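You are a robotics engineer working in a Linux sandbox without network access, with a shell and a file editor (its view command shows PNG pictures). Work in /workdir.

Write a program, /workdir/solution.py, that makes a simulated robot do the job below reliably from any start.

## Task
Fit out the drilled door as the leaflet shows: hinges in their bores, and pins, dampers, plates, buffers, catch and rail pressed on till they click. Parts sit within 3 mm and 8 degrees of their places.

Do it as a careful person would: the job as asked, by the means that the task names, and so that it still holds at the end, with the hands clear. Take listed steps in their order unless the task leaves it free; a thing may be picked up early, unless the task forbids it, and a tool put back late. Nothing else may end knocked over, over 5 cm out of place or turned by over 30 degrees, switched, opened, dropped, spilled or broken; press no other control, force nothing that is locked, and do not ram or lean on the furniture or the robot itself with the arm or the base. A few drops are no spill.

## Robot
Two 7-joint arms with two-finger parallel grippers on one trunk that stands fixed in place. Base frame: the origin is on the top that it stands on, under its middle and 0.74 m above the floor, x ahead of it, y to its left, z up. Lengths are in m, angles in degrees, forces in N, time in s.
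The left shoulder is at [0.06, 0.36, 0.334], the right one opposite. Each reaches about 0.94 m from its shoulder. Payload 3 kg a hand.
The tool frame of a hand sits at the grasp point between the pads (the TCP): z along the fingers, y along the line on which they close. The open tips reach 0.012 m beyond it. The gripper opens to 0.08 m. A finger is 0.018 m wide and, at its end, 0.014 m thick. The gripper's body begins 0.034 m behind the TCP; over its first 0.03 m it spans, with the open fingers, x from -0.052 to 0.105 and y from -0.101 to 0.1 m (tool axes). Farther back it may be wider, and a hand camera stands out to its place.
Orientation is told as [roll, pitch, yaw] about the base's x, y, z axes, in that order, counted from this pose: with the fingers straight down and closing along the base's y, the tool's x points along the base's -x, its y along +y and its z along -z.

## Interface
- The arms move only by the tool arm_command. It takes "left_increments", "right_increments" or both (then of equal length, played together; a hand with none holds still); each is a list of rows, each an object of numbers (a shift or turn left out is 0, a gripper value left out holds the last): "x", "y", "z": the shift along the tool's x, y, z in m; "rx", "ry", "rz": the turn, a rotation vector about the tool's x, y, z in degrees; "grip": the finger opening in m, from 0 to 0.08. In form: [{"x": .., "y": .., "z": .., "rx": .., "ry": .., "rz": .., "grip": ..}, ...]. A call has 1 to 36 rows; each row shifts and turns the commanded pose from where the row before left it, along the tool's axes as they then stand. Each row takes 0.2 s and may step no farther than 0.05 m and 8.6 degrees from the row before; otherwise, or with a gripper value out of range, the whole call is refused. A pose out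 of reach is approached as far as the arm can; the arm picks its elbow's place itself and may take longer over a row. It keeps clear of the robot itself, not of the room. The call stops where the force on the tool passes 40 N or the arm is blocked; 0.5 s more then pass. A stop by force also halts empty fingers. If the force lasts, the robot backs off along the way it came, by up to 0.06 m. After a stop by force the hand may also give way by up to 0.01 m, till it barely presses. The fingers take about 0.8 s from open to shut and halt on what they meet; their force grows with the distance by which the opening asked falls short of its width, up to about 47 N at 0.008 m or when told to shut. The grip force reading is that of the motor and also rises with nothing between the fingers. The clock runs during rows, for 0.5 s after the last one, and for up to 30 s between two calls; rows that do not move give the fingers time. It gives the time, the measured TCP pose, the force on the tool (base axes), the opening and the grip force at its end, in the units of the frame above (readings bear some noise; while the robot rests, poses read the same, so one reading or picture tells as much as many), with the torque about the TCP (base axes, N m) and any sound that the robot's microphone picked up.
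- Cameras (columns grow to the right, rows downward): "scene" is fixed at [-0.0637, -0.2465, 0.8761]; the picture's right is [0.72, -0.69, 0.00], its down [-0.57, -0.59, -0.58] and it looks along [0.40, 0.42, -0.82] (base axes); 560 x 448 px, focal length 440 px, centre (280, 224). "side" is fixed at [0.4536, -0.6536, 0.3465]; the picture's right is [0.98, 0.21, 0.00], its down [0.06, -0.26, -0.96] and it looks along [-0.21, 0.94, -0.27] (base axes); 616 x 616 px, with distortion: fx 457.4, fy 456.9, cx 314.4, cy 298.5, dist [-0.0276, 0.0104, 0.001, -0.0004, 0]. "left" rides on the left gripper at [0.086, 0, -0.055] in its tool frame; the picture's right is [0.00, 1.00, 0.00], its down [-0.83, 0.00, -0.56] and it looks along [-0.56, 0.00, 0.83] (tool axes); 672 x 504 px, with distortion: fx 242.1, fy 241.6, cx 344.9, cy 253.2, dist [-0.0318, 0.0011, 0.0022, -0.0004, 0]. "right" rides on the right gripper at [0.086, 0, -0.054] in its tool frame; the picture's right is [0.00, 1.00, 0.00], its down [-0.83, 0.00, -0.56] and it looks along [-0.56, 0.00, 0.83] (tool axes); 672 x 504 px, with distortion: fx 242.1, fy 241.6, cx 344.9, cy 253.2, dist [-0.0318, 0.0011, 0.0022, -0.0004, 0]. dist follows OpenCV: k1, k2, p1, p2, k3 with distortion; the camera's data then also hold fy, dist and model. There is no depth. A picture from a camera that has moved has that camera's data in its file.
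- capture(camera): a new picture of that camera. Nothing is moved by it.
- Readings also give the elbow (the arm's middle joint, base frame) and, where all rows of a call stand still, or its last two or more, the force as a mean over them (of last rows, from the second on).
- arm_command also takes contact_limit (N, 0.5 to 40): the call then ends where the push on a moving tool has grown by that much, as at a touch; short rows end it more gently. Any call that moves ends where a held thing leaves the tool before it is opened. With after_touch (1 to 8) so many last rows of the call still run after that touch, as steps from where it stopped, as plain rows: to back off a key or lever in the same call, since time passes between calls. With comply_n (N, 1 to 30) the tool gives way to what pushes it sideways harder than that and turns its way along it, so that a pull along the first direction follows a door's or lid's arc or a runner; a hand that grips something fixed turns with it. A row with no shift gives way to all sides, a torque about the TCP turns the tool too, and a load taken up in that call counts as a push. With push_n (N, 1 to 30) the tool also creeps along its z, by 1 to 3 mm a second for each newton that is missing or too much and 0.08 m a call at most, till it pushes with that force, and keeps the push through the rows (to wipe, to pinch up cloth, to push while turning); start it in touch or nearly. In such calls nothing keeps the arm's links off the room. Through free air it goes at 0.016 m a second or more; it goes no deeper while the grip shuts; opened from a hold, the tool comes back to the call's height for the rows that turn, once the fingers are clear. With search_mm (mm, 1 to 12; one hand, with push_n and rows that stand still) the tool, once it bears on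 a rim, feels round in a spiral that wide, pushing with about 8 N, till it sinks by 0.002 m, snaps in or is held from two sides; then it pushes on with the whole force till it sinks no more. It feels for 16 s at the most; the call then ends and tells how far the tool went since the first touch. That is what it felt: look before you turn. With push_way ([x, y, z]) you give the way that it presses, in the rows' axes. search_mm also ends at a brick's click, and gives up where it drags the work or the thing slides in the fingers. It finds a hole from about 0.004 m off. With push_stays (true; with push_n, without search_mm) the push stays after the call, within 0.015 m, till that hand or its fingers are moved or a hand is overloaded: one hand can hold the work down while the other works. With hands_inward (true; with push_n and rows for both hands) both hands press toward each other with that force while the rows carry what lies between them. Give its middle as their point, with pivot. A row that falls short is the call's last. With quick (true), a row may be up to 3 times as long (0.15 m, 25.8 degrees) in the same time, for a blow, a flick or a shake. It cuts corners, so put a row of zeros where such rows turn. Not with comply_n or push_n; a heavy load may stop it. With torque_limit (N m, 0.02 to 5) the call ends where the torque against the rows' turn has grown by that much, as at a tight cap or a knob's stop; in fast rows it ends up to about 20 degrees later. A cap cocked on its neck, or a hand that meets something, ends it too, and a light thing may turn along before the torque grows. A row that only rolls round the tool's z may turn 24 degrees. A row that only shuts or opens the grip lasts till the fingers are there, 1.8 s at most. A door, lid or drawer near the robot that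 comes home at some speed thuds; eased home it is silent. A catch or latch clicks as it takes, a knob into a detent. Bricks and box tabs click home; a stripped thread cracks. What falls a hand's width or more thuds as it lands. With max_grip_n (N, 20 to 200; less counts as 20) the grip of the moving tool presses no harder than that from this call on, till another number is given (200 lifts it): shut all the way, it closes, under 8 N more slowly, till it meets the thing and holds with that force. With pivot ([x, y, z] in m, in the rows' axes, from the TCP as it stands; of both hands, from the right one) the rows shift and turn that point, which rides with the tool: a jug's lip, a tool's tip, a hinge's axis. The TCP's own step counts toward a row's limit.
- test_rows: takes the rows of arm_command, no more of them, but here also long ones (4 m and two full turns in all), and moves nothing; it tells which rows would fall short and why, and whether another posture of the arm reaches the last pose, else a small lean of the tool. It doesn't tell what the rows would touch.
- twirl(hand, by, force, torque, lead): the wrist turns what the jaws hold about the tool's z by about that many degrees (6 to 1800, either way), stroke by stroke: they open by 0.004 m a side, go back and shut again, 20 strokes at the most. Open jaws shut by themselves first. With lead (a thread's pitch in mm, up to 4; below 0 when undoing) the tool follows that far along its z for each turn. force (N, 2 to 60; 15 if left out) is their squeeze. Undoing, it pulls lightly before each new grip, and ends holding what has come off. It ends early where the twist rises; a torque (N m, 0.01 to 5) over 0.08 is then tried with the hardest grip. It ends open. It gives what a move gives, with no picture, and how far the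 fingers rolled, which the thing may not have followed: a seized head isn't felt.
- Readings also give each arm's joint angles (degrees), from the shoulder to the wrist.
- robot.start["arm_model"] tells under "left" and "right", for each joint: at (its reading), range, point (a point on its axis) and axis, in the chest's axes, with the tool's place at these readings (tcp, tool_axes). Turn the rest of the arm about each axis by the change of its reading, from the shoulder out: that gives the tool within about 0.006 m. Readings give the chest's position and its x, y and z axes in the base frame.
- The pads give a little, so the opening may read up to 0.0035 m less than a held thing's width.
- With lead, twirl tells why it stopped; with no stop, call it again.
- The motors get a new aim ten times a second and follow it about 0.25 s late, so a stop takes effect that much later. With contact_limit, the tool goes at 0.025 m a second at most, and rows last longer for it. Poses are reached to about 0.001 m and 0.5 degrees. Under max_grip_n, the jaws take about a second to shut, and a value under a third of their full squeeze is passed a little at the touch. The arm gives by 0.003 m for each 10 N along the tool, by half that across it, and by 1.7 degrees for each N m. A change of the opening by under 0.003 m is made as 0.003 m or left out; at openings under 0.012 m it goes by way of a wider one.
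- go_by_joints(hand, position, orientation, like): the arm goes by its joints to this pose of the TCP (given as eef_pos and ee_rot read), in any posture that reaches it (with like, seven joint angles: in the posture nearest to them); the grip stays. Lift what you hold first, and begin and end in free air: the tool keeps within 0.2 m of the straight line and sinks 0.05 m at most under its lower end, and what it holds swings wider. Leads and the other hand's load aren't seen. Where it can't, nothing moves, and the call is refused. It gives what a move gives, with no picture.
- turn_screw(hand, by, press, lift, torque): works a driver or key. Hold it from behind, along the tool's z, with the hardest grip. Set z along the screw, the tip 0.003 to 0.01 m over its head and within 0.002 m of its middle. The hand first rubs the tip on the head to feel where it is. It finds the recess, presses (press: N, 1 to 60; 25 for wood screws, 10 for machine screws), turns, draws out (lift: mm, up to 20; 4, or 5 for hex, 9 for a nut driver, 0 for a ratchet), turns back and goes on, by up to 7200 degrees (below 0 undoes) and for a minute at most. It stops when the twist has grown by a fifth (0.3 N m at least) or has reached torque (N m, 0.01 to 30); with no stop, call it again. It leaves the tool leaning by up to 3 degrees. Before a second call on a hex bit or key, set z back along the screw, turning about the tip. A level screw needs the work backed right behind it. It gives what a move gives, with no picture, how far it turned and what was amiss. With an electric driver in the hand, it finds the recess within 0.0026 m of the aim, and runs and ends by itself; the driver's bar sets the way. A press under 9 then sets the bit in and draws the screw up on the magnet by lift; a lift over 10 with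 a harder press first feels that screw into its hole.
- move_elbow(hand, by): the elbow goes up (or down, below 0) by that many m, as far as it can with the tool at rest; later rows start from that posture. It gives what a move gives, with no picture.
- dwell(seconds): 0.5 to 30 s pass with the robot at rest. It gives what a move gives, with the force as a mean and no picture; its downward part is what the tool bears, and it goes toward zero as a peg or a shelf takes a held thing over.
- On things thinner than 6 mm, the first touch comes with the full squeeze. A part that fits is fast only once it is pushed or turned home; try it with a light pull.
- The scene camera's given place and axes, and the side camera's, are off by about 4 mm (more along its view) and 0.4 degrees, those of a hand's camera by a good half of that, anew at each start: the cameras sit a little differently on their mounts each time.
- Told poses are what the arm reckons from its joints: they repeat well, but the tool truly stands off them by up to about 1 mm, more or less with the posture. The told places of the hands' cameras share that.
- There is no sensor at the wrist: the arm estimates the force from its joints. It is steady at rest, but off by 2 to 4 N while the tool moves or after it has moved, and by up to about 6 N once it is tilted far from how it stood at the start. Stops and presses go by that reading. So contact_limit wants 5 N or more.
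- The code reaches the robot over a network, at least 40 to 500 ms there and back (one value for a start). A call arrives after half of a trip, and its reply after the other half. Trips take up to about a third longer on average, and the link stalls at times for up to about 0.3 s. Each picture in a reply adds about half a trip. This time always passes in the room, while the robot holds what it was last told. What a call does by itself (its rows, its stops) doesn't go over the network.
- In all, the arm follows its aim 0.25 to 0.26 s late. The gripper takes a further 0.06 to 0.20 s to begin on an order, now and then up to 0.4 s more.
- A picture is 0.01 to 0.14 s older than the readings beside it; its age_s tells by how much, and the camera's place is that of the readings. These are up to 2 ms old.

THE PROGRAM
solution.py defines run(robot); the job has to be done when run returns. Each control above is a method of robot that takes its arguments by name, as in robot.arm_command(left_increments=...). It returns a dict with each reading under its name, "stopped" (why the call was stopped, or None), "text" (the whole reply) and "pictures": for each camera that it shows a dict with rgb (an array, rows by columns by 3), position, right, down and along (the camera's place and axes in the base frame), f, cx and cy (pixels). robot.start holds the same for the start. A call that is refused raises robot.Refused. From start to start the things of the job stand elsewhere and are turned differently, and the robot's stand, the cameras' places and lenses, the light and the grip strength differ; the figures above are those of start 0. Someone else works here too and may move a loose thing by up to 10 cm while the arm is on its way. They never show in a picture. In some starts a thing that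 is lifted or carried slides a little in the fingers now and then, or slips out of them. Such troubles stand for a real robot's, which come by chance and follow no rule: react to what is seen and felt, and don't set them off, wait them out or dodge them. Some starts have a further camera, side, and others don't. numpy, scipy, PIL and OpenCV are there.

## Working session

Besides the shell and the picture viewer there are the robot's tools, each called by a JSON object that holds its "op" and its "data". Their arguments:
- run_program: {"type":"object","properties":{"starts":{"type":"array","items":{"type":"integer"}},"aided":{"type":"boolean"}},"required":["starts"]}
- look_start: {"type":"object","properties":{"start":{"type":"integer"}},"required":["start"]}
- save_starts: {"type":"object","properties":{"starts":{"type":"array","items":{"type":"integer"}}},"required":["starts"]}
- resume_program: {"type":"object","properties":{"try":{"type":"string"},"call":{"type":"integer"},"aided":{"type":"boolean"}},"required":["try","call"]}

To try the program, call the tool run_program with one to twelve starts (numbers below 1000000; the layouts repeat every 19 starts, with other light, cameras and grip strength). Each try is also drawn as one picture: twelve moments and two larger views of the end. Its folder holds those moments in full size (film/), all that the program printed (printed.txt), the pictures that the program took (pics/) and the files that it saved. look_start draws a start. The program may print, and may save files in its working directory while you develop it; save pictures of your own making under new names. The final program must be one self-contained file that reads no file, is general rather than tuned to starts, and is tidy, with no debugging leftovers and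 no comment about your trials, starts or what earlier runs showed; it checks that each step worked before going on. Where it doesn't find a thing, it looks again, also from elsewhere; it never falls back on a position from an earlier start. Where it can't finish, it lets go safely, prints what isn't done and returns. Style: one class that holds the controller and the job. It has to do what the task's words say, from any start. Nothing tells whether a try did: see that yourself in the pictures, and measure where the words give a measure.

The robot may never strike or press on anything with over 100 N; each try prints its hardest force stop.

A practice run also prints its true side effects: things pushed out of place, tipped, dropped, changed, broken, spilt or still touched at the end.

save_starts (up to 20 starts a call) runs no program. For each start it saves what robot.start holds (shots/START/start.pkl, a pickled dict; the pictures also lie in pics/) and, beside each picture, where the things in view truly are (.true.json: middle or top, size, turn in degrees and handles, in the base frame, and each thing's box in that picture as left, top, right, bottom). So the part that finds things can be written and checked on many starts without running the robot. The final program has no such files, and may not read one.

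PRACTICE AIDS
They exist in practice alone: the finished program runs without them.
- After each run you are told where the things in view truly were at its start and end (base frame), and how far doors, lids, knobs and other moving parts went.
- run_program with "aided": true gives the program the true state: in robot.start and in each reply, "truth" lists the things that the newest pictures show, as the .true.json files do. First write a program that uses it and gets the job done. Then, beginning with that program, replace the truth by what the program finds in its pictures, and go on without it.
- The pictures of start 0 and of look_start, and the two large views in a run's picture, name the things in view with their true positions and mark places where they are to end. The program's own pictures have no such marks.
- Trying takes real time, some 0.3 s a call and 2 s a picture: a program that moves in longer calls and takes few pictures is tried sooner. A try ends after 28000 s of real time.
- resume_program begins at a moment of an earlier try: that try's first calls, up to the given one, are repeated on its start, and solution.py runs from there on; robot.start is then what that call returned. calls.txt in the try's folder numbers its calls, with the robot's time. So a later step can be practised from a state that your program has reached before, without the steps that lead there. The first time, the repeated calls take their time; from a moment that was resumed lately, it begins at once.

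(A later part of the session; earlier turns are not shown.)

```bash
cd /workdir/dev; cat src/c_vis.py
```

```text
from b_things import *


# ---------------------------------------------------------------- seeing

def make_view(picture, correction, screens):
    axes = Rotation.from_matrix(np.transpose([picture[key] for key in ("right", "down", "along")])).as_rotvec(degrees=True)
    told = shift(1000 * np.array(picture["position"])) @ turn(axes)
    rgb = picture["rgb"].astype(np.float32)
    smooth = cv2.GaussianBlur(np.log(rgb + 25), (0, 0), 0.9)
    du, dv = (cv2.Sobel(smooth, -1, *order, scale=1 / 8) for order in ((1, 0), (0, 1)))
    tensor = np.dstack([(du * du - dv * dv).mean(2), (2 * du * dv).mean(2)])
    white = np.median(rgb[-50:], axis=(0, 1))
    red, green, blue = np.moveaxis(cv2.GaussianBlur(rgb, (0, 0), 0.7) * (white.mean() / white) + 8, 2, 0)
    hue, tinge = np.log(red / blue), np.log(green * green / red / blue)
    tints = np.dstack([np.minimum((80 - green) / 20, (0.3 - tinge) / 0.15) - np.maximum(abs(hue) - 0.3, 0) * 5,
                       (hue - 0.55) / 0.35, np.minimum(-hue - 0.35, np.log(blue / green)) / 0.25]).clip(0, 1)
    return Record(told=told, pose=told @ correction, rgb=rgb, tensor=tensor, tints=tints, screens=screens,
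                  noise=np.sqrt(np.median(norm(tensor, axis=2))), distortion=picture.get("dist", np.zeros(5)),
                  focus=np.array([picture["f"], picture.get("fy", picture["f"])]),
                  centre=np.array([picture["cx"], picture["cy"]]))


def project(view, points):
    local = (points - view.pose[:3, 3]) @ view.pose[:3, :3]
    x, y = np.moveaxis(np.clip(local[..., :2] / np.maximum(local[..., 2:], 1e-3), -2, 2), -1, 0)
    k1, k2, p1, p2, k3 = view.distortion
    r = x * x + y * y
    gain = 1 + r * (k1 + r * (k2 + r * k3))
    return np.stack([x * gain + 2 * p1 * x * y + p2 * (r + 2 * x * x),
                     y * gain + 2 * p2 * x * y + p1 * (r + 2 * y * y)], -1) * view.focus + view.centre


def sample(image, pixels):
    return cv2.remap(image, pixels.astype(np.float32), None, cv2.INTER_LINEAR)


def in_sight(view, points, screens):
    pixels = project(view, points)
    inside = ((pixels > 6) & (pixels < np.array(view.rgb.shape[1::-1]) - 7)).all(-1)
    eye, screens = view.pose[:3, 3], np.concatenate([view.screens, np.reshape(screens, (-1, 4, 4))])
    if inside.any():
        middle = points[inside].mean(0)
        spread, way = norm(points[inside] - middle, axis=1).max(), eye - middle
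        along = np.clip((screens[:, :3, 3] - middle) @ way / (way @ way), 0, 1)[:, None]
        near = norm(screens[:, :3, 3] - middle - along * way, axis=1) < spread + norm(screens[:, 3, :3], axis=1)
        inside[inside] = ~blocked(points[inside], eye, screens[near])
    return inside


def outline(form, poses, view, screens, every=1):
    """The edge samples of a shape at several poses, and which of them the view shows."""
    eyes = put(inv(poses), view.pose[None, :3, 3])
    edges = [np.broadcast_to(form.edges, (len(poses),) + form.edges.shape)]
    for solid in form.turned:
        x, y, _ = np.moveaxis((eyes - solid[:3, 3]) @ solid[:3, :3], 2, 0)
        flank = line(*np.outer([-1, 1], solid[:3, 2] * solid[3, 2]) + solid[:3, 3], form.step)
        for side in (1, -1):
            angle = np.arctan2(y, x) + side * np.arccos(np.minimum(1, solid[3, 0] / np.hypot(x, y)))
            offset = solid[3, 0] * np.stack([np.cos(angle), np.sin(angle)], 2) @ solid[:3, :2].T
            edges.append(flank + np.pad(offset, ((0, 0), (0, 0), (0, 4))))
    edges = np.concatenate(edges, 1)[:, ::every]
    own = edges[..., :3].reshape(-1, 3)
    shown = ~blocked(own, np.repeat(eyes[:, 0], edges.shape[1], 0), form.solids).reshape(edges.shape[:2])
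    points, ways = put(poses, edges[..., :3]), edges[..., 3:6] @ poses[:, :3, :3].transpose(0, 2, 1)
    shown[shown] = in_sight(view, points[shown], screens)
    pixels = project(view, points)
    normals = unit((project(view, points + ways / 2) - pixels)[..., ::-1] * [1, -1])
    lengths = every * edges[..., 6] * norm(np.cross(ways, unit(view.pose[:3, 3] - points)), axis=2)
    return points, pixels, normals, lengths * shown


def nearest_edges(view, pixels, normals, sigma):
    """For each sample, the offset in pixels of the likeliest picture edge, and the trust in it."""
    steps = np.arange(-2.5 * sigma - 1, 2.5 * sigma + 1.01, 0.5)
    tensor = sample(view.tensor, pixels[:, None] + steps[:, None] * normals[:, None])
    energy = norm(tensor, axis=2) + 1e-12
    u, v = normals.T[..., None]
    aligned = np.maximum((tensor[..., 0] * (u * u - v * v) + tensor[..., 1] * 2 * u * v) / energy, 0)[:, 1:-1]
    before, peak, after = np.sqrt([energy[:, :-2], energy[:, 1:-1], energy[:, 2:]])
    offset = steps[1:-1] + np.clip((before - after) / np.minimum(before - 2 * peak + after, -1e-9) / 4, -0.5, 0.5)
    trust = ((peak >= before) & (peak > after)) * aligned ** 2 * np.exp(-(offset / sigma) ** 2 / 2) / (
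        1 + (3 * view.noise / peak) ** 2)
    best = np.arange(len(pixels)), trust.argmax(1)
    return offset[best], trust[best]


def fit(form, pose, views, screens, slack=(20, 20, 20, 30, 30, 30), sigmas=(3, 2, 1.5, 1.2, 1, 0.8, 0.8),
        frame=None, calibrate=False):
    """Moves a shape onto the edges in the views.

    Slack is how far it is expected to shift and turn: in the base's axes about its middle, or in
    the given frame. With calibrate, the mounting of the camera is corrected too.
    Gives the pose, and the matched and the visible edge length.
    """
    stiffness = 1 / np.square(tuple(slack) + ((4, 4, 6, 0.6, 0.6, 0.6) if calibrate else (1e-4,) * 6))
    total, axes = np.zeros(12), np.eye(3) if frame is None else frame[:3, :3]
    for sigma in sigmas:
        pivot = put(pose, form.middle) if frame is None else frame[:3, 3]
        matrix, pull, matched, visible = np.diag(stiffness), -stiffness * total, 0, 0
        for view in views:
            edges = outline(form, pose[None], view, screens)
            points, pixels, normals, lengths = (part[edges[3] > 0] for part in edges)
            if len(points):
                offset, trust = nearest_edges(view, pixels, normals, sigma)
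                slope = 10 * ((project(view, points + np.eye(3)[:, None] / 10) - pixels) * normals).sum(2).T
                rows = np.c_[slope @ axes, np.radians(np.cross(points - pivot, slope)) @ axes,
                             -slope @ view.pose[:3, :3],
                             -np.radians(np.cross(points - view.pose[:3, 3], slope)) @ view.pose[:3, :3]]
                matrix += rows.T @ (rows * trust[:, None])
                pull += rows.T @ (trust * offset)
                matched, visible = matched + trust @ lengths, visible + lengths.sum()
        change = np.linalg.solve(matrix, pull)
        total += change
        pose = shift(pivot + axes @ change[:3]) @ turn(axes @ change[3:6]) @ shift(-pivot) @ pose
        for view in views if calibrate else ():
            view.pose = view.pose @ shift(change[6:9]) @ turn(change[9:])
    return pose, matched, visible


def colouring(form, poses, view, screens, nudges=np.zeros((1, 2))):
    """How well the tints in the view agree with the shape's spots, for each pose and each nudge in pixels."""
    score = np.zeros((len(poses), len(nudges)))
    for point, facing, tint in form.spots:
        points = put(poses, [point])[:, 0]
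        faces = (poses[:, :3, :3] @ facing * unit(view.pose[:3, 3] - points)).sum(1) >= 0.25 * norm(facing)
        seen = sample(view.tints, project(view, points)[:, None] + nudges)[..., tint]
        score += (faces & in_sight(view, points, screens))[:, None] * 24 * (seen - 0.65)
    return score


def sharpness(view, point):
    """The view's pixels per mm at a point."""
    return view.focus[0] / norm(view.pose[:3, 3] - point)


def sweep(form, poses, shifts, views, screens, tolerance):
    """A coarse score for each of the poses, moved by each of the small shifts."""
    middle, scores = put(poses, [form.middle]).mean((0, 1)), 0
    for view in views:
        _, pixels, normals, lengths = outline(form, poses, view, screens, every=1 + len(form.edges) // 130)
        nudges = project(view, middle + shifts) - project(view, middle)
        energy = norm(view.tensor, axis=2) + 1e-12
        strength = energy / (energy + (5 * view.noise) ** 2)
        angle = np.arctan2(view.tensor[..., 1], view.tensor[..., 0])
        size = 2 * int(tolerance * sharpness(view, middle) / 2 + 0.5) + 1
        maps = np.array([cv2.blur(cv2.dilate(strength * np.maximum(np.cos(angle - k * np.pi / 4), 0) ** 2,
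                                             np.ones((size, size))), (size, size)) for k in range(8)], np.float32)
        way = np.round(np.arctan2(normals[..., 1], normals[..., 0]) * 8 / np.pi).astype(int) % 8
        i, j = np.nonzero(lengths)
        stride = [1, maps.shape[2]]
        index = way[i, j] * maps[0].size + np.round(pixels[i, j]).astype(int) @ stride
        score = colouring(form, poses, view, screens, nudges)
        for k, nudge in enumerate(np.round(nudges).astype(int) @ stride):
            score[:, k] += np.bincount(i, lengths[i, j] * (maps.take(index + nudge, mode="clip") - 0.45), len(poses))
        scores = scores + score / len(views)
    return scores


def rating(form, pose, views, screens):
    """How strongly the views speak for a shape at a pose, in mm of edge."""
    total = 0
    for view in views:
        _, pixels, normals, lengths = (part[0] for part in outline(form, pose[None], view, screens))
        total += lengths @ (nearest_edges(view, pixels, normals, 1.3)[1] - 0.3)
        total += colouring(form, pose[None], view, screens).item()
    return total / len(views)


def scan(form, guess, frame, spread, views, screens, random, toll=0):
    """The best (rating, pose) of many round a guess, for a shiny thing whose reflections mimic edges.

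    Spread is how far it may be shifted and turned in the frame; each such distance from the guess costs the toll.
    """
    def judged(pose):
        pose = fit(form, pose, views, screens, np.divide(spread, 3), (2, 1.5, 1.2, 1, 0.8), frame)[0]
        move = inv(frame) @ pose @ inv(guess) @ frame
        return rating(form, pose, views, screens) - toll * norm(np.r_[move[:3, 3], turn_vector(move)] / spread), pose

    readings = [judged(guess)]
    for scale in 1, 1, 0.5, 0.5, 0.25:
        moves = random.normal(0, scale, (300, 6)) * spread
        poses = random.choice([pose for _, pose in readings], 300)
        poses = frame @ shift(moves[:, :3]) @ turn(moves[:, 3:]) @ inv(frame) @ poses
        scores = sweep(form, poses, np.zeros((1, 3)), views, screens, 1 + scale)[:, 0]
        readings += [judged(pose) for pose in poses[np.argsort(-scores)[:8]]]
        readings = sorted(readings, key=lambda reading: -reading[0])[:3]
    return readings[0]


def floor(points, solids):
    """The height of the highest of the upright solids under each point."""
    local = (points - solids[:, None, :3, 3]) @ solids[:, :3, :3]
    under = (abs(local[..., :2]) <= solids[:, 3:, :2]).all(2)
    return (under * (solids[:, 2, 3:] + solids[:, 3, 2:3])).max(0)


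def resting_poses(form, spot, supports):
    """Poses in which the shape could rest about a spot: flat, leaning over a step, or stuck in a hole."""
    around = spot + put(turn(Z, np.arange(0, 360, 45)), [[0.8 * form.radius, 0, 0]])[:, 0]
    heights = floor(around, supports)
    downhill = (heights.mean() - heights) @ (around - spot)
    leans = [(np.eye(4), height) for height in np.unique(np.round(np.r_[heights, floor(spot[None], supports)]))]
    if np.ptp(heights) > 3 and not form.shaft:
        leans.append((turn(unit(np.cross(Z, downhill)), 22), heights.min()))
    groups = []
    for down, (lean, height) in product(form.rests, leans):
        upright = np.eye(4)
        upright[:3, :3] = Rotation.align_vectors([-Z], [down])[0].as_matrix()
        is_round = len(form.turned) == 2 and abs(down[2]) == 1
        poses = lean @ turn(Z, np.arange(0, 1 if is_round else 360, 10.0)) @ upright @ shift(-form.middle)
        lowest = put(poses, form.edges[:, :3])[..., 2].min(1)
        groups.append(shift(spot * [1, 1, 0] + np.outer(height - lowest, Z)) @ poses)
        if form.shaft and down[2] == -1 and height > 20:
            groups += [at(z=-depth) @ groups[-1] for depth in (form.shaft / 2, form.shaft)]
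    return groups


def recognise(forms, spot, views, supports, screens, reach=12, coarse=1, hints=()):
    """The likeliest (rating, shape, pose) readings of the thing near a spot, best first."""
    shifts = grid(reach, reach, 2 * coarse).reshape(-1, 3)
    shifts = shifts[norm(shifts, axis=1) <= reach + coarse]
    guesses = []
    for form in forms:
        groups = resting_poses(form, spot, supports)
        scores = sweep(form, np.concatenate(groups), shifts, views, screens, 1.5 * coarse)
        best = []
        for poses, score in zip(groups, np.split(scores, np.cumsum([len(poses) for poses in groups]))):
            for _ in range(min(2, len(poses))):
                i, j = np.unravel_index(score.argmax(), score.shape)
                best.append((score[i, j], form, shift(shifts[j]) @ poses[i]))
                score[np.arange(i - 3, i + 4) % len(score)] = -np.inf
        guesses += sorted(best, key=lambda guess: -guess[0])[:6]
    guesses.sort(key=lambda guess: -guess[0])
    readings = []
    for form, pose in [guess[1:] for guess in guesses[:8 // coarse]] + list(hints):
        pose = fit(form, pose, views, screens, (3 * coarse, 3 * coarse, 1.5, 4, 4, 8),
                   (5,) * (coarse - 1) + (2.5, 2, 1.5, 1.2, 1))[0]
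        readings.append((rating(form, pose, views, screens), form, pose))
    return sorted(readings, key=lambda reading: -reading[0])


def without(view, things, screens):
    """A copy of the view that lacks the edges of known things."""
    known = np.zeros(view.tensor.shape, np.float32)
    for thing in things:
        _, pixels, normals, lengths = (part[0] for part in outline(thing.shape, thing.pose[None], view, screens))
        half = 0.7 * thing.shape.step * sharpness(view, thing.pose[:3, 3]) + 1
        for pixel, (u, v) in zip(pixels[lengths > 0], normals[lengths > 0]):
            ends = np.round([pixel + half * np.array([v, -u]), pixel - half * np.array([v, -u])]).astype(int)
            cv2.line(known, *ends.tolist(), (u * u - v * v, 2 * u * v), 7)
    alike = (known * view.tensor).sum(2, keepdims=True) > 0.5 * norm(view.tensor, axis=2, keepdims=True)
    return Record(**{**vars(view), "tensor": view.tensor * ~alike})


def grid(half_x, half_y, step):
    """A table of level points about the origin."""
    x, y = (step * np.arange(-(half // step), half // step + 1) for half in (half_x, half_y))
    return np.stack(np.meshgrid(x, y, [0.0], indexing="ij"), -1)[:, :, 0]


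def locate(form, guess, reach, views, screens):
    """The pose of a large shape that stands within reach of a guess, and the share of its edges that match."""
    poses = combine(shift(grid(*reach, 24)), guess, turn(Z, np.arange(-12, 13, 3)))
    shifts = grid(8, 8, 8).reshape(-1, 3)
    scores = sweep(form, poses, shifts, views, screens, 9)
    fits = [fit(form, shift(shifts[scores[i].argmax()]) @ poses[i], views, screens, (20, 20, 0.001, 0.001, 0.001, 5),
                (5, 5, 4, 3, 2.5, 2, 1.5, 1.5)) for i in np.argsort(-scores.max(1))[:5]]
    pose, matched, visible = max(fits, key=lambda result: result[1])
    return pose, matched / (visible + 100)


def prominence(points, views, screens):
    """How much each point of a table of points 3 mm apart stands out in all views, by each tint and by edges."""
    total, weights = 0, 0.05
    for view in views:
        energy, way = norm(view.tensor, axis=2), view.pose[:3, 3] - points
        cues = sample(np.dstack([view.tints, energy / (energy + 0.045 ** 2)]), project(view, points))
        weight = (in_sight(view, points.reshape(-1, 3), screens).reshape(way.shape[:2])
                  * (view.focus[0] * way[..., 2] / (way ** 2).sum(2)) ** 2)[..., None]
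        total, weights = total + weight * np.sqrt(cv2.GaussianBlur(cues, (0, 0), 1.2)), weights + weight
    cues = (total / weights) ** 2
    return np.dstack([cv2.GaussianBlur(cues[..., :3], (0, 0), 0.8), cv2.GaussianBlur(cues[..., 3], (0, 0), 3.5)])


def clearest(views, point, screens, count):
    """Those of the views that show a point and what is round it best."""
    around = point + grid(8, 8, 8).reshape(-1, 3)
    worth = np.array([in_sight(view, around, screens).mean() * sharpness(view, point)
                      * unit(view.pose[:3, 3] - point)[2] for view in views])
    return [views[i] for i in np.argsort(-worth)[:count] if worth[i] > 0.4 * worth.max()]


def settled(form, pose, up=Z):
    """The pose, made to lie flat if it nearly does. A plate's ends look alike: its top is taken to point up."""
    if form is PLATE and pose[:3, 2] @ up < 0:
        pose = pose @ form.flip
    for down in -Z, *form.rests:
        lean = np.cross(pose[:3, :3] @ unit(down), -Z)
        if pose[2, :3] @ unit(down) < -0.995:
            pivot = put(pose, form.middle)
            return shift(pivot) @ turn(np.degrees(lean)) @ shift(-pivot) @ pose
    return pose


def discover(points, ground, views, supports, screens):
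    """The (rating, shape, pose) of the small parts that the views show on the given ground."""
    readings = []
    kinds = ([PIN], [BUFFER], [CATCH], [HINGE, DAMPER, PLATE])
    for forms, score, least in zip(kinds, np.moveaxis(prominence(points, views, screens), 2, 0), (0.27, 0.3, 0.15, 0.27)):
        score = score * ground
        peaks = (score == cv2.dilate(score, np.ones((7, 7)))) & (score > least)
        for spot, peak in zip(points[peaks], score[peaks]):
            best = clearest(views, spot, screens, 4)
            found = recognise(forms, spot, best, supports, screens, 0.3 * forms[0].radius + 4)[:1] if best else []
            readings += found
    parts = []
    for rated, form, pose in sorted(readings, key=lambda reading: -reading[0]):
        if rated > form.evidence and all(clearance(place(pose, form.solids), place(other_pose, other.solids))
                                             > (-0.5 if other.shaft else 3) for _, other, other_pose in parts):
            parts.append((rated, form, settled(form, pose)))
    return parts
```

```bash
cd /workdir/dev; sed -n 1,400p src/d_ctl.py
```

```text
from c_vis import *

# ---------------------------------------------------------------- the controller and the job

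STAND_OFF, HOVER = 35, 14
SIDEWAYS_GIVE = 0.15
HOPS = put(turn(Z, np.array([0, 180, 60, 240, 120, 300])), [2.3 * Y])[:, 0]


def ceiling(height):
    """The space under a height, for the arms to keep out of while it is not known what stands there."""
    return box(0, 900, -1000, 1000, 0, height)


def tilt(poses):
    """How far the tools point away from straight down."""
    return np.degrees(np.arccos(np.clip(-poses[..., 2, 2], -1, 1)))


def crowding(gap, least, scale):
    """The cost of coming this close to something."""
    return np.where(gap > least, 3 * np.exp((least - np.maximum(gap, least)) / scale), np.inf)


def centre(thing):
    return put(thing.pose, thing.shape.middle)


def solids_of(thing):
    return place(thing.pose, thing.shape.solids)


def gap_between(one, other):
    return clearance(solids_of(one), solids_of(other))


class DoorFitter:
    def __init__(self, robot):
        self.robot = robot
        self.random = np.random.default_rng(0)
        self.arms, self.fixed = [], [TABLE, *TRUNK]
        for name, model in robot.start["arm_model"].items():
            sign = np.sign(model["axis"][0][2])
            shoulder = 1000 * np.add(robot.start["chest position"], model["point"][1])
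            self.arms.append(Record(name=name, signs=np.array([sign, 1] * 3 + [sign]), limits=np.array(model["range"]),
                                    shoulder=shoulder, side=np.sign(shoulder[1]), correction=np.eye(4), load=None,
                                    parked=np.array([-45, -30, 0, 141, 0, 69, 0.0]), refused=[], balks=0))
            foot = shift(shoulder * [1, 1, 0])
            self.fixed += [cylinder(66, 0, 280, foot), cylinder(98, 0, 150, foot), box(-160, -40, -95, 95, 0, 120, foot)]
        self.unknown = ceiling(290)
        self.board = self.door = self.leaflet = None
        self.parts, self.mislaid, self.doubts = [], [], []
        self.seats = [Record(shape=form, pose=pose, part=None, done=False, steps=0, misses=0) for form, pose in SEATS]
        self.door_in_doubt = False
        self.clicks = self.snags = 0
        self.note(robot.start)

    # ------------------------------------------------------------ what is where

    def things(self, *but):
        return [thing for thing in (self.board, self.door, self.leaflet, *self.parts)
                if thing and not any(thing is one for one in but)]

    def scenery(self, *but):
        return np.concatenate([self.fixed] + [solids_of(thing) for thing in self.things(*but)])

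    def supports(self):
        return np.concatenate([[TABLE], solids_of(self.board), solids_of(self.door)])

    def other(self, arm):
        return self.arms[arm is self.arms[0]]

    def body(self, arm):
        upper, lower, _ = arm_solids(arm, arm.joints)
        return np.concatenate([upper, lower, place(arm.pose, hand_solids(arm.opening))])

    def add_part(self, form, pose, score):
        self.parts.append(Record(shape=form, pose=pose, rating=score, seat=None, tries=0, moves=0))
        self.log("found", form.name, centre(self.parts[-1]), score)
        return self.parts[-1]

    def relocate(self, thing, pose):
        for part in self.parts if thing is self.door else ():
            if part.seat:
                part.pose = pose @ inv(thing.pose) @ part.pose
        thing.pose = pose

    def lose(self, part):
        """Forgets a part and marks the place for a new look."""
        self.parts = [one for one in self.parts if one is not part]
        self.mislaid.append(centre(part) * [1, 1, 0])
        self.unseat(part)

    def unseat(self, part):
        if part.seat:
            part.seat.part, part.seat.done, part.seat = None, False, None

    def note(self, reply):
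        for arm in self.arms:
            roll, pitch, yaw = reply[arm.name + "_ee_rot"]
            pose = (shift(1000 * np.array(reply[arm.name + "_eef_pos"]))
                    @ turn(Z, yaw) @ turn(Y, pitch) @ turn(X, roll) @ DOWN)
            if arm.load:
                arm.load.pose = pose @ inv(arm.pose) @ arm.load.pose
            arm.pose = pose
            arm.joints = np.array(reply[arm.name + "_joint angles"])
            arm.opening = 1000 * reply[arm.name + "_finger_gap"]
            arm.force = np.array(reply[arm.name + "_contact_force"])
        self.clicks += sum(row.count("snap") + row.count("click") for row in reply["text"].splitlines()
                           if row.startswith("heard"))
        for arm in self.arms:
            if arm.load and arm.opening < 1.5:
                part, arm.load = arm.load, None
                self.lose(part)
                raise Setback("the %s has slipped away" % part.shape.name)
        return reply

    # ------------------------------------------------------------ moving

    def command(self, arm, rows, **options):
        return self.note(self.robot.arm_command(**{arm.name + "_increments": rows}, **options))

    def glide(self, arm, goal, step=15, **options):
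        """Moves the tool in a straight line; tells whether the move ran to its end."""
        change = inv(arm.pose) @ goal
        spin = turn_vector(change)
        count = int(max(norm(change[:3, 3]) / step, norm(spin) / 6)) + 1
        rows = [dict(zip(("x", "y", "z", "rx", "ry", "rz"),
                         np.r_[put(turn(spin, -i / count), change[:3, 3]) / 1000 / count, spin / count].tolist()))
                for i in range(count)]
        return not self.command(arm, rows, **options)["stopped"]

    def shun(self, arm, joints):
        """Notes a posture that the arm will not take."""
        arm.refused = arm.refused[-5:] + [joints]

    def steer(self, arm, goal):
        """Brings the tool precisely to a pose close by, through free air."""
        for tolerance in 0.4, 0.6, 0.8:
            self.glide(arm, goal)
            if norm((arm.pose - goal)[:2, 3]) < tolerance:
                return
        if norm((arm.pose - goal)[:3, 3]) > 2:
            self.shun(arm, arm.joints)
            raise Setback("the hand does not get where it should")

    def lift(self, arm, height):
        if height > 0:
            self.glide(arm, at(z=height) @ arm.pose)

    def grip(self, arm, opening):
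        self.command(arm, [{"grip": float(min(opening, 80)) / 1000}])

    def spread(self, arm):
        """Opens the fingers out of the camera's view, well above the table."""
        if arm.opening < 70 and not arm.load:
            self.lift(arm, 115 - arm.pose[2, 3])
            self.grip(arm, 80)

    def carried(self, arm):
        """The solids of the hand and its load, in the tool's frame."""
        load = [place(inv(arm.pose) @ arm.load.pose, arm.load.shape.solids)] if arm.load else []
        return np.concatenate([hand_solids(arm.opening), *load])

    def gateway(self, arm, pose, like, rise=0):
        """Where a free, straight way up from a tool pose leaves the low space, and the joint angles there."""
        carried = self.carried(arm)
        if not rise and not 0 < -clearance(place(pose, carried), self.unknown) < 150:
            return pose, None
        slants = np.vstack([Z, unit(Z / 10 - pose[:3, 2]), (turn(Z, np.arange(0, 360, 45)) @ turn(Y, 20))[:, :3, 2],
                            unit(Z + self.random.uniform(-1, 1, (60, 3)) * [1, 1, 0])])
        spins = self.random.normal(0, 14, slants.shape) * (np.arange(len(slants)) >= 10)[:, None]
        depth = -clearance(place(pose @ turn(spins), carried), self.unknown)
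        moves = slants * (np.clip(depth, rise, 160)[:, None] + 4) / np.maximum(slants[:, 2:], 0.55)
        trails = shift(np.linspace(0, moves, 9, axis=1)) @ pose @ turn(np.linspace(0, spins, 9, axis=1))
        gaps = clearance(place(trails, carried), [*self.scenery(arm.load), *self.body(self.other(arm))])
        joints, cost = best_postures(arm, trails[:, -1], like, pull=0.03)
        cost += (3 * np.exp(-gaps[:, 1:].min(1) / 4) + 3 * np.exp(-gaps[:, -1] / 8) + 5 * (1 - slants[:, 2])
                 + norm(spins, axis=1) / 12 + spins.any(1))
        return trails[cost.argmin(), -1], joints[cost.argmin()] if np.isfinite(cost.min()) else None

    def room(self, arm, joints):
        """The clearance of the arm and its load at each of these joint angles: from things and from the unknown."""
        upper, lower, tool = arm_solids(arm, joints)
        lower, partner = np.concatenate([lower, place(tool, self.carried(arm))], 1), self.body(self.other(arm))
        known = clearance(lower, np.concatenate([self.scenery(arm.load), partner]))
        return np.array([np.minimum(known, clearance(upper, [*partner, *TRUNK]) + 8), clearance(lower, self.unknown)])

    def passable(self, arm, start, end):
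        """Whether the direct way keeps well clear of things, and leaves and enters the low space steeply."""
        joints = np.linspace(start, end, int(abs(end - start).max() / 1.5) + 4)
        if any(abs(joints[3:] - refused).max(1).min() < min(8, abs(start - refused).max()) for refused in arm.refused):
            return False
        if arm.balks < 2 and slackness(joints).min() < min(slackness(start) - 2, slackness(end) - 2, 17):
            return False
        spots, room = arm_frames(arm, joints)[-1][:, :2, 3], self.room(arm, joints)
        needed = [room[:, [i]] + [norm(joints - joints[i], axis=1) / 2, 2 * norm(spots - spots[i], axis=1) - 30]
                  for i in (0, -1)]
        return (room > np.minimum(np.minimum(*needed), [[20 - 4 * arm.balks], [0]]) - 1.5).all()

    def route(self, arm, goal):
        """Joint angles to pass through on a free and low way to the goal, or None."""
        if self.passable(arm, arm.joints, goal):
            return [goal]
        ends = np.array([arm.joints, goal])
        tools = arm_frames(arm, ends)[-1]
        raised = combine(shift(np.outer([25, 50, 80, 120, 200], Z)), tools)
        backed = (tools @ shift(np.outer([40, 100], -Z))[:, None]).reshape(-1, 4, 4)
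        spots = self.random.uniform([250, -350, 120], [480, 350, 400], (60, 3)) + arm.shoulder * Y / 2
        aloft = shift(spots) @ turn(Z, self.random.uniform(-150, 150, 60)) @ DOWN
        between = np.linspace(*ends, 7)[1:-1].repeat(8, 0) + self.random.normal(0, 8, (40, 7))
        arched = arm_frames(arm, between)[-1]
        arched[:, 2, 3] = np.maximum(arched[:, 2, 3], self.random.uniform(130, 330, 40))
        nodes, cost = best_postures(arm, np.concatenate([raised, backed, aloft, arched]),
                                    np.concatenate([np.tile(ends, (37, 1)), between]), pull=0.05)
        nodes = nodes[np.isfinite(cost) & (slackness(nodes) > 17)]
        bent = np.concatenate([nodes[:10], np.linspace(*ends, 9)])
        bent = bent[(bent[:, 5] < 20) & (abs(bent[:, 4]) > 60)]
        bent[:, 5] = 20
        nodes = np.concatenate([nodes, bent])
        nodes = np.concatenate([ends, nodes[(self.room(arm, nodes).T > [10, 0]).all(1)]])
        toll = np.minimum(10 * strain_of(arm, nodes), 200) + arm_frames(arm, nodes)[-1][:, 2, 3] / (4 if arm.load else 20)
        queue, reached = [(0, 0, [0])], set()
        while queue:
            _, spent, path = heapq.heappop(queue)
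            if path[-1] in reached or len(path) > 1 and not self.passable(arm, *nodes[path[-2:]]):
                continue
            if path[-1] == 1:
                return list(nodes[path[1:]])
            reached.add(path[-1])
            for i in set(range(len(nodes))) - reached if len(path) < 6 else ():
                total = spent + norm(nodes[i] - nodes[path[-1]]) + toll[i] * (i != 1)
                heapq.heappush(queue, (total + norm(nodes[i] - goal), total, path + [i]))

    def swing(self, arm, goal):
        """Goes straight to these joint angles in short legs; tells whether it arrived."""
        for joints in np.linspace(arm.joints, goal, int(abs(goal - arm.joints)[:6].max() / 55) + 2)[1:]:
            tool = arm_frames(arm, joints)[-1]
            angles = Rotation.from_matrix((tool @ DOWN)[:3, :3]).as_euler("xyz", degrees=True)
            try:
                reply = self.note(self.robot.go_by_joints(hand=arm.name, position=(tool[:3, 3] / 1000).tolist(),
                                                          orientation=angles.tolist(), like=joints.tolist()))
            except self.robot.Refused:
                self.shun(arm, joints)
                return False
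            if reply["stopped"] or abs(arm.joints - joints).max() > 40:
                return False
        return True

    def travel(self, arm, goal):
        """Goes to these joint angles round all that is known; tells whether it arrived."""
        way_out, joints = self.gateway(arm, arm.pose, arm.joints, rise=50 * (arm.balks == 3 and arm.pose[2, 3] < 360))
        if joints is not None:
            self.glide(arm, way_out, step=20)
        route = self.route(arm, goal)
        arrived = bool(route) and all(self.swing(arm, joints) for joints in route)
        arm.balks = 0 if arrived else arm.balks % 3 + 1
        return arrived

    def go_above(self, arm, pose, like=None):
        """Goes to where the straight way down to a pose begins; tells whether any of that way is left."""
        for _ in range(3):
            joints, cost = best_postures(arm, pose[None], *((arm.joints, 0) if like is None else (like, 0.1)))
            entry = self.gateway(arm, pose, joints[0])[1]
            if np.isfinite(cost[0]) and self.travel(arm, joints[0] if entry is None else entry):
                return entry is not None
        raise Setback("no free way for the %s arm" % arm.name)

    def go_to(self, arm, pose, like=None):
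        if self.go_above(arm, pose, like) and not self.glide(arm, pose):
            self.shun(arm, arm.joints)
            raise Setback("the %s hand is stopped on its way" % arm.name)

    def go_near(self, arm, pose, like):
        """Goes straight to a pose if that is a short, free way, and else through the open space."""
        change = inv(arm.pose) @ pose
        trail = arm.pose @ shift(np.linspace(0, change[:3, 3], 12)) @ turn(np.linspace(0, turn_vector(change), 12))
        gaps = clearance(place(trail, self.carried(arm)), self.scenery(arm.load))
        if norm(change[:3, 3]) > 110 or abs(like - arm.joints).max() > 50 or gaps.min() < min(gaps[0], gaps[-1], 6) - 1:
            self.go_to(arm, pose, like)
        else:
            self.glide(arm, pose)

    def park(self, arm):
        if abs(arm.joints - arm.parked).max() > 10:
            self.go_to(arm, arm_frames(arm, arm.parked)[-1], arm.parked)

    def make_room(self, arm):
        """Parks the other arm; if this one bars its way, this one goes first."""
        try:
            self.park(self.other(arm))
        except Setback:
            self.park(arm)
            self.park(self.other(arm))

    # ------------------------------------------------------------ looking

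    def capture(self, arm):
        picture = self.robot.capture(camera=arm.name)["pictures"][arm.name]
        own = self.body(arm)
        own = own[norm(own[:, :3, 3] - put(arm.pose, CAMERA[:3, 3]), axis=1) > 50]
        return make_view(picture, arm.correction, np.concatenate([own, self.body(self.other(arm))]))

    def observe(self, arm, points, distance, count, target=None):
        """Takes pictures that show the points from about that distance and from different sides."""
        screens = np.concatenate([self.scenery(target), self.body(self.other(arm))])
        views, draw, size = [], self.random.uniform, 300
        while len(views) < count and size < 3000:
            tools = turn(Z, draw(-180, 180, size)) @ DOWN @ turn(Y, draw(-25, 45, size)) @ turn(X, draw(-20, 20, size))
            bearing = unit(np.c_[draw(-0.5, 0.5, size), draw(-0.45, 0.1, size), np.ones(size)])
            aim = put(CAMERA, bearing * distance * draw(0.9, 1.1 + size / 3000, (size, 1)))
            tools = shift(self.random.choice(points, size)) @ tools @ shift(-aim)
            hands = place(tools, hand_solids(arm.opening))
            tools = tools[(clearance(hands, screens) >= 20) & (clearance(hands, self.unknown) > 2)]
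            joints, cost = best_postures(arm, tools, arm.joints, pull=0.008)
            local = put(inv(tools @ CAMERA), points)
            worth = (abs(local[..., 0]) < 1.1 * local[..., 2]) & (abs(local[..., 1] / local[..., 2] + 0.35) < 0.55)
            worth = worth * np.minimum(1, distance / norm(local, axis=2)) ** 2
            eyes = (tools @ CAMERA)[:, None, :3, 3] + 0 * points
            for view in views:
                alike = (unit(eyes - points) * unit(view.pose[:3, 3] - points)).sum(2)
                near = np.minimum(1, distance / norm(view.pose[:3, 3] - points, axis=1)) ** 2
                worth *= 1 - in_sight(view, points, screens) * near * (0.4 + 0.55 * np.exp(4 * (alike - 1)))
            for i in np.nonzero(np.isfinite(cost))[0]:
                worth[i] *= ~blocked(points, eyes[i], screens)
            cost -= 3 * np.log(worth.mean(1) + 1e-9)
            order = np.argsort(cost)[:40]
            order = order[cost[order] < 40]
            if any(self.travel(arm, joints[i]) for i in order[self.room(arm, joints[order])[0] > 12][:4]):
                views.append(self.capture(arm))
            else:
                size *= 3
        if not views:
            raise Setback("no place to look from")
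        return views

    def close_views(self, arm, part, count):
        """Pictures of a part from near by, without the edges of other things."""
        views = self.observe(arm, centre(part) + grid(6, 6, 6).reshape(-1, 3)[::2] + 3 * Z, 150, count, part)
        return [self.single_out(part, view) for view in views]

    def single_out(self, part, view):
        """The view without the edges of other things, but for those of fitted parts that the part sits on."""
        bearers = [one for one in self.parts if one.seat and gap_between(one, part) < 2]
        return without(view, self.things(part, *bearers), self.scenery())

    def refit(self, thing, views, slack=(3, 3, 0.3, 0.02, 0.02, 1), sigmas=(4, 3, 2, 1.5, 1, 0.8), frame=None):
        """Corrects a thing's pose by these views; tells whether they agree that it is there."""
        pose, matched, visible = fit(thing.shape, thing.pose, views, self.scenery(thing), slack, sigmas, frame)
        self.log("refit", thing.shape.name, (pose - thing.pose)[:3, 3], turn_vector(pose @ inv(thing.pose)), matched, visible)
        if matched < (0.45 if thing is self.door else 0.3) * (visible - 20):
            return False
        self.relocate(thing, pose)
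        return True

    def find_workplace(self):
        """Finds the board, the door and the leaflet from above."""
        for arm in self.arms:
            self.lift(arm, 350 - arm.pose[2, 3])
        views = []
        for x, y in ((330, 150), (390, 0), (360, 300)):
            for arm in self.arms:
                self.make_room(arm)
                self.go_to(arm, at(x, y * arm.side, 380) @ DOWN)
                views.append(self.capture(arm))
            board = locate(BOARD, at(310, 0, 9), (72, 336), views, ())
            door = locate(DOOR, board[0] @ at(z=18), (48, 48), views, ())
            leaflet = locate(LEAFLET, board[0] @ at(170, 0, -9), (72, 120), views, ())
            self.log("workplace", [(pose[:3, 3], turn_vector(pose)[2].round(1), round(share, 2)) for pose, share in (board, door, leaflet)])
            if min(board[1], door[1], leaflet[1]) > 0.3:
                self.board, self.door, self.leaflet = (Record(shape=form, pose=found[0]) for form, found in (
                    (BOARD, board), (DOOR, door), (LEAFLET, leaflet)))
                self.unknown = ceiling(88)
                self.fixed += [box(-400, 600, 650 * side, 1100 * side, -9, 150, board[0]) for side in (1, -1)]
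                return
        raise Setback("the door is not to be seen")

    def calibrate(self, arm):
        """Learns how the camera sits on the hand, by turning the hand above the door."""
        self.make_room(arm)
        poses = combine(self.door.pose, shift(grid(20, 90, 20) + 105 * Z), turn(Z, np.arange(0, 360, 45)), DOWN)
        joints, cost = best_postures(arm, poses, arm.joints, pull=0)
        turns = np.repeat(joints[np.argsort(cost)[:60], None], 4, 1)
        turns[..., 6] = arm.limits[6].mean() + np.array([-130, -45, 45, 130])
        room = self.room(arm, turns.reshape(-1, 7))[0].reshape(-1, 4)
        views = [self.capture(arm) for joints in turns[(room > 15).sum(1).argmax()]
                 if self.room(arm, joints[None])[0, 0] > 15 and self.travel(arm, joints)]
        pose, matched, visible = fit(DOOR, self.door.pose, views, self.scenery(self.door), (20, 20, 0.001, 0.2, 0.2, 5),
                                     (6, 5, 4, 3, 2, 1.5, 1, 1, 0.8, 0.8), calibrate=True)
        if len(views) < 3 or matched < 0.4 * visible:
            raise Setback("the %s camera cannot be calibrated" % arm.name)
        arm.correction = inv(views[0].told) @ views[0].pose
        self.door.pose = shift(pose[:3, 3]) @ turn(Z, turn_vector(pose)[2])
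        self.log("calibrated", len(views), matched / visible, pose[:3, 3], turn_vector(pose), arm.correction[:3, 3], turn_vector(arm.correction) * 10)

    def survey(self, arm, middle, reach, count):
        """Looks over an area afresh and notes the loose parts in it."""
        self.make_room(arm)
        self.spread(arm)
        points = grid(*reach, 3) + middle
```

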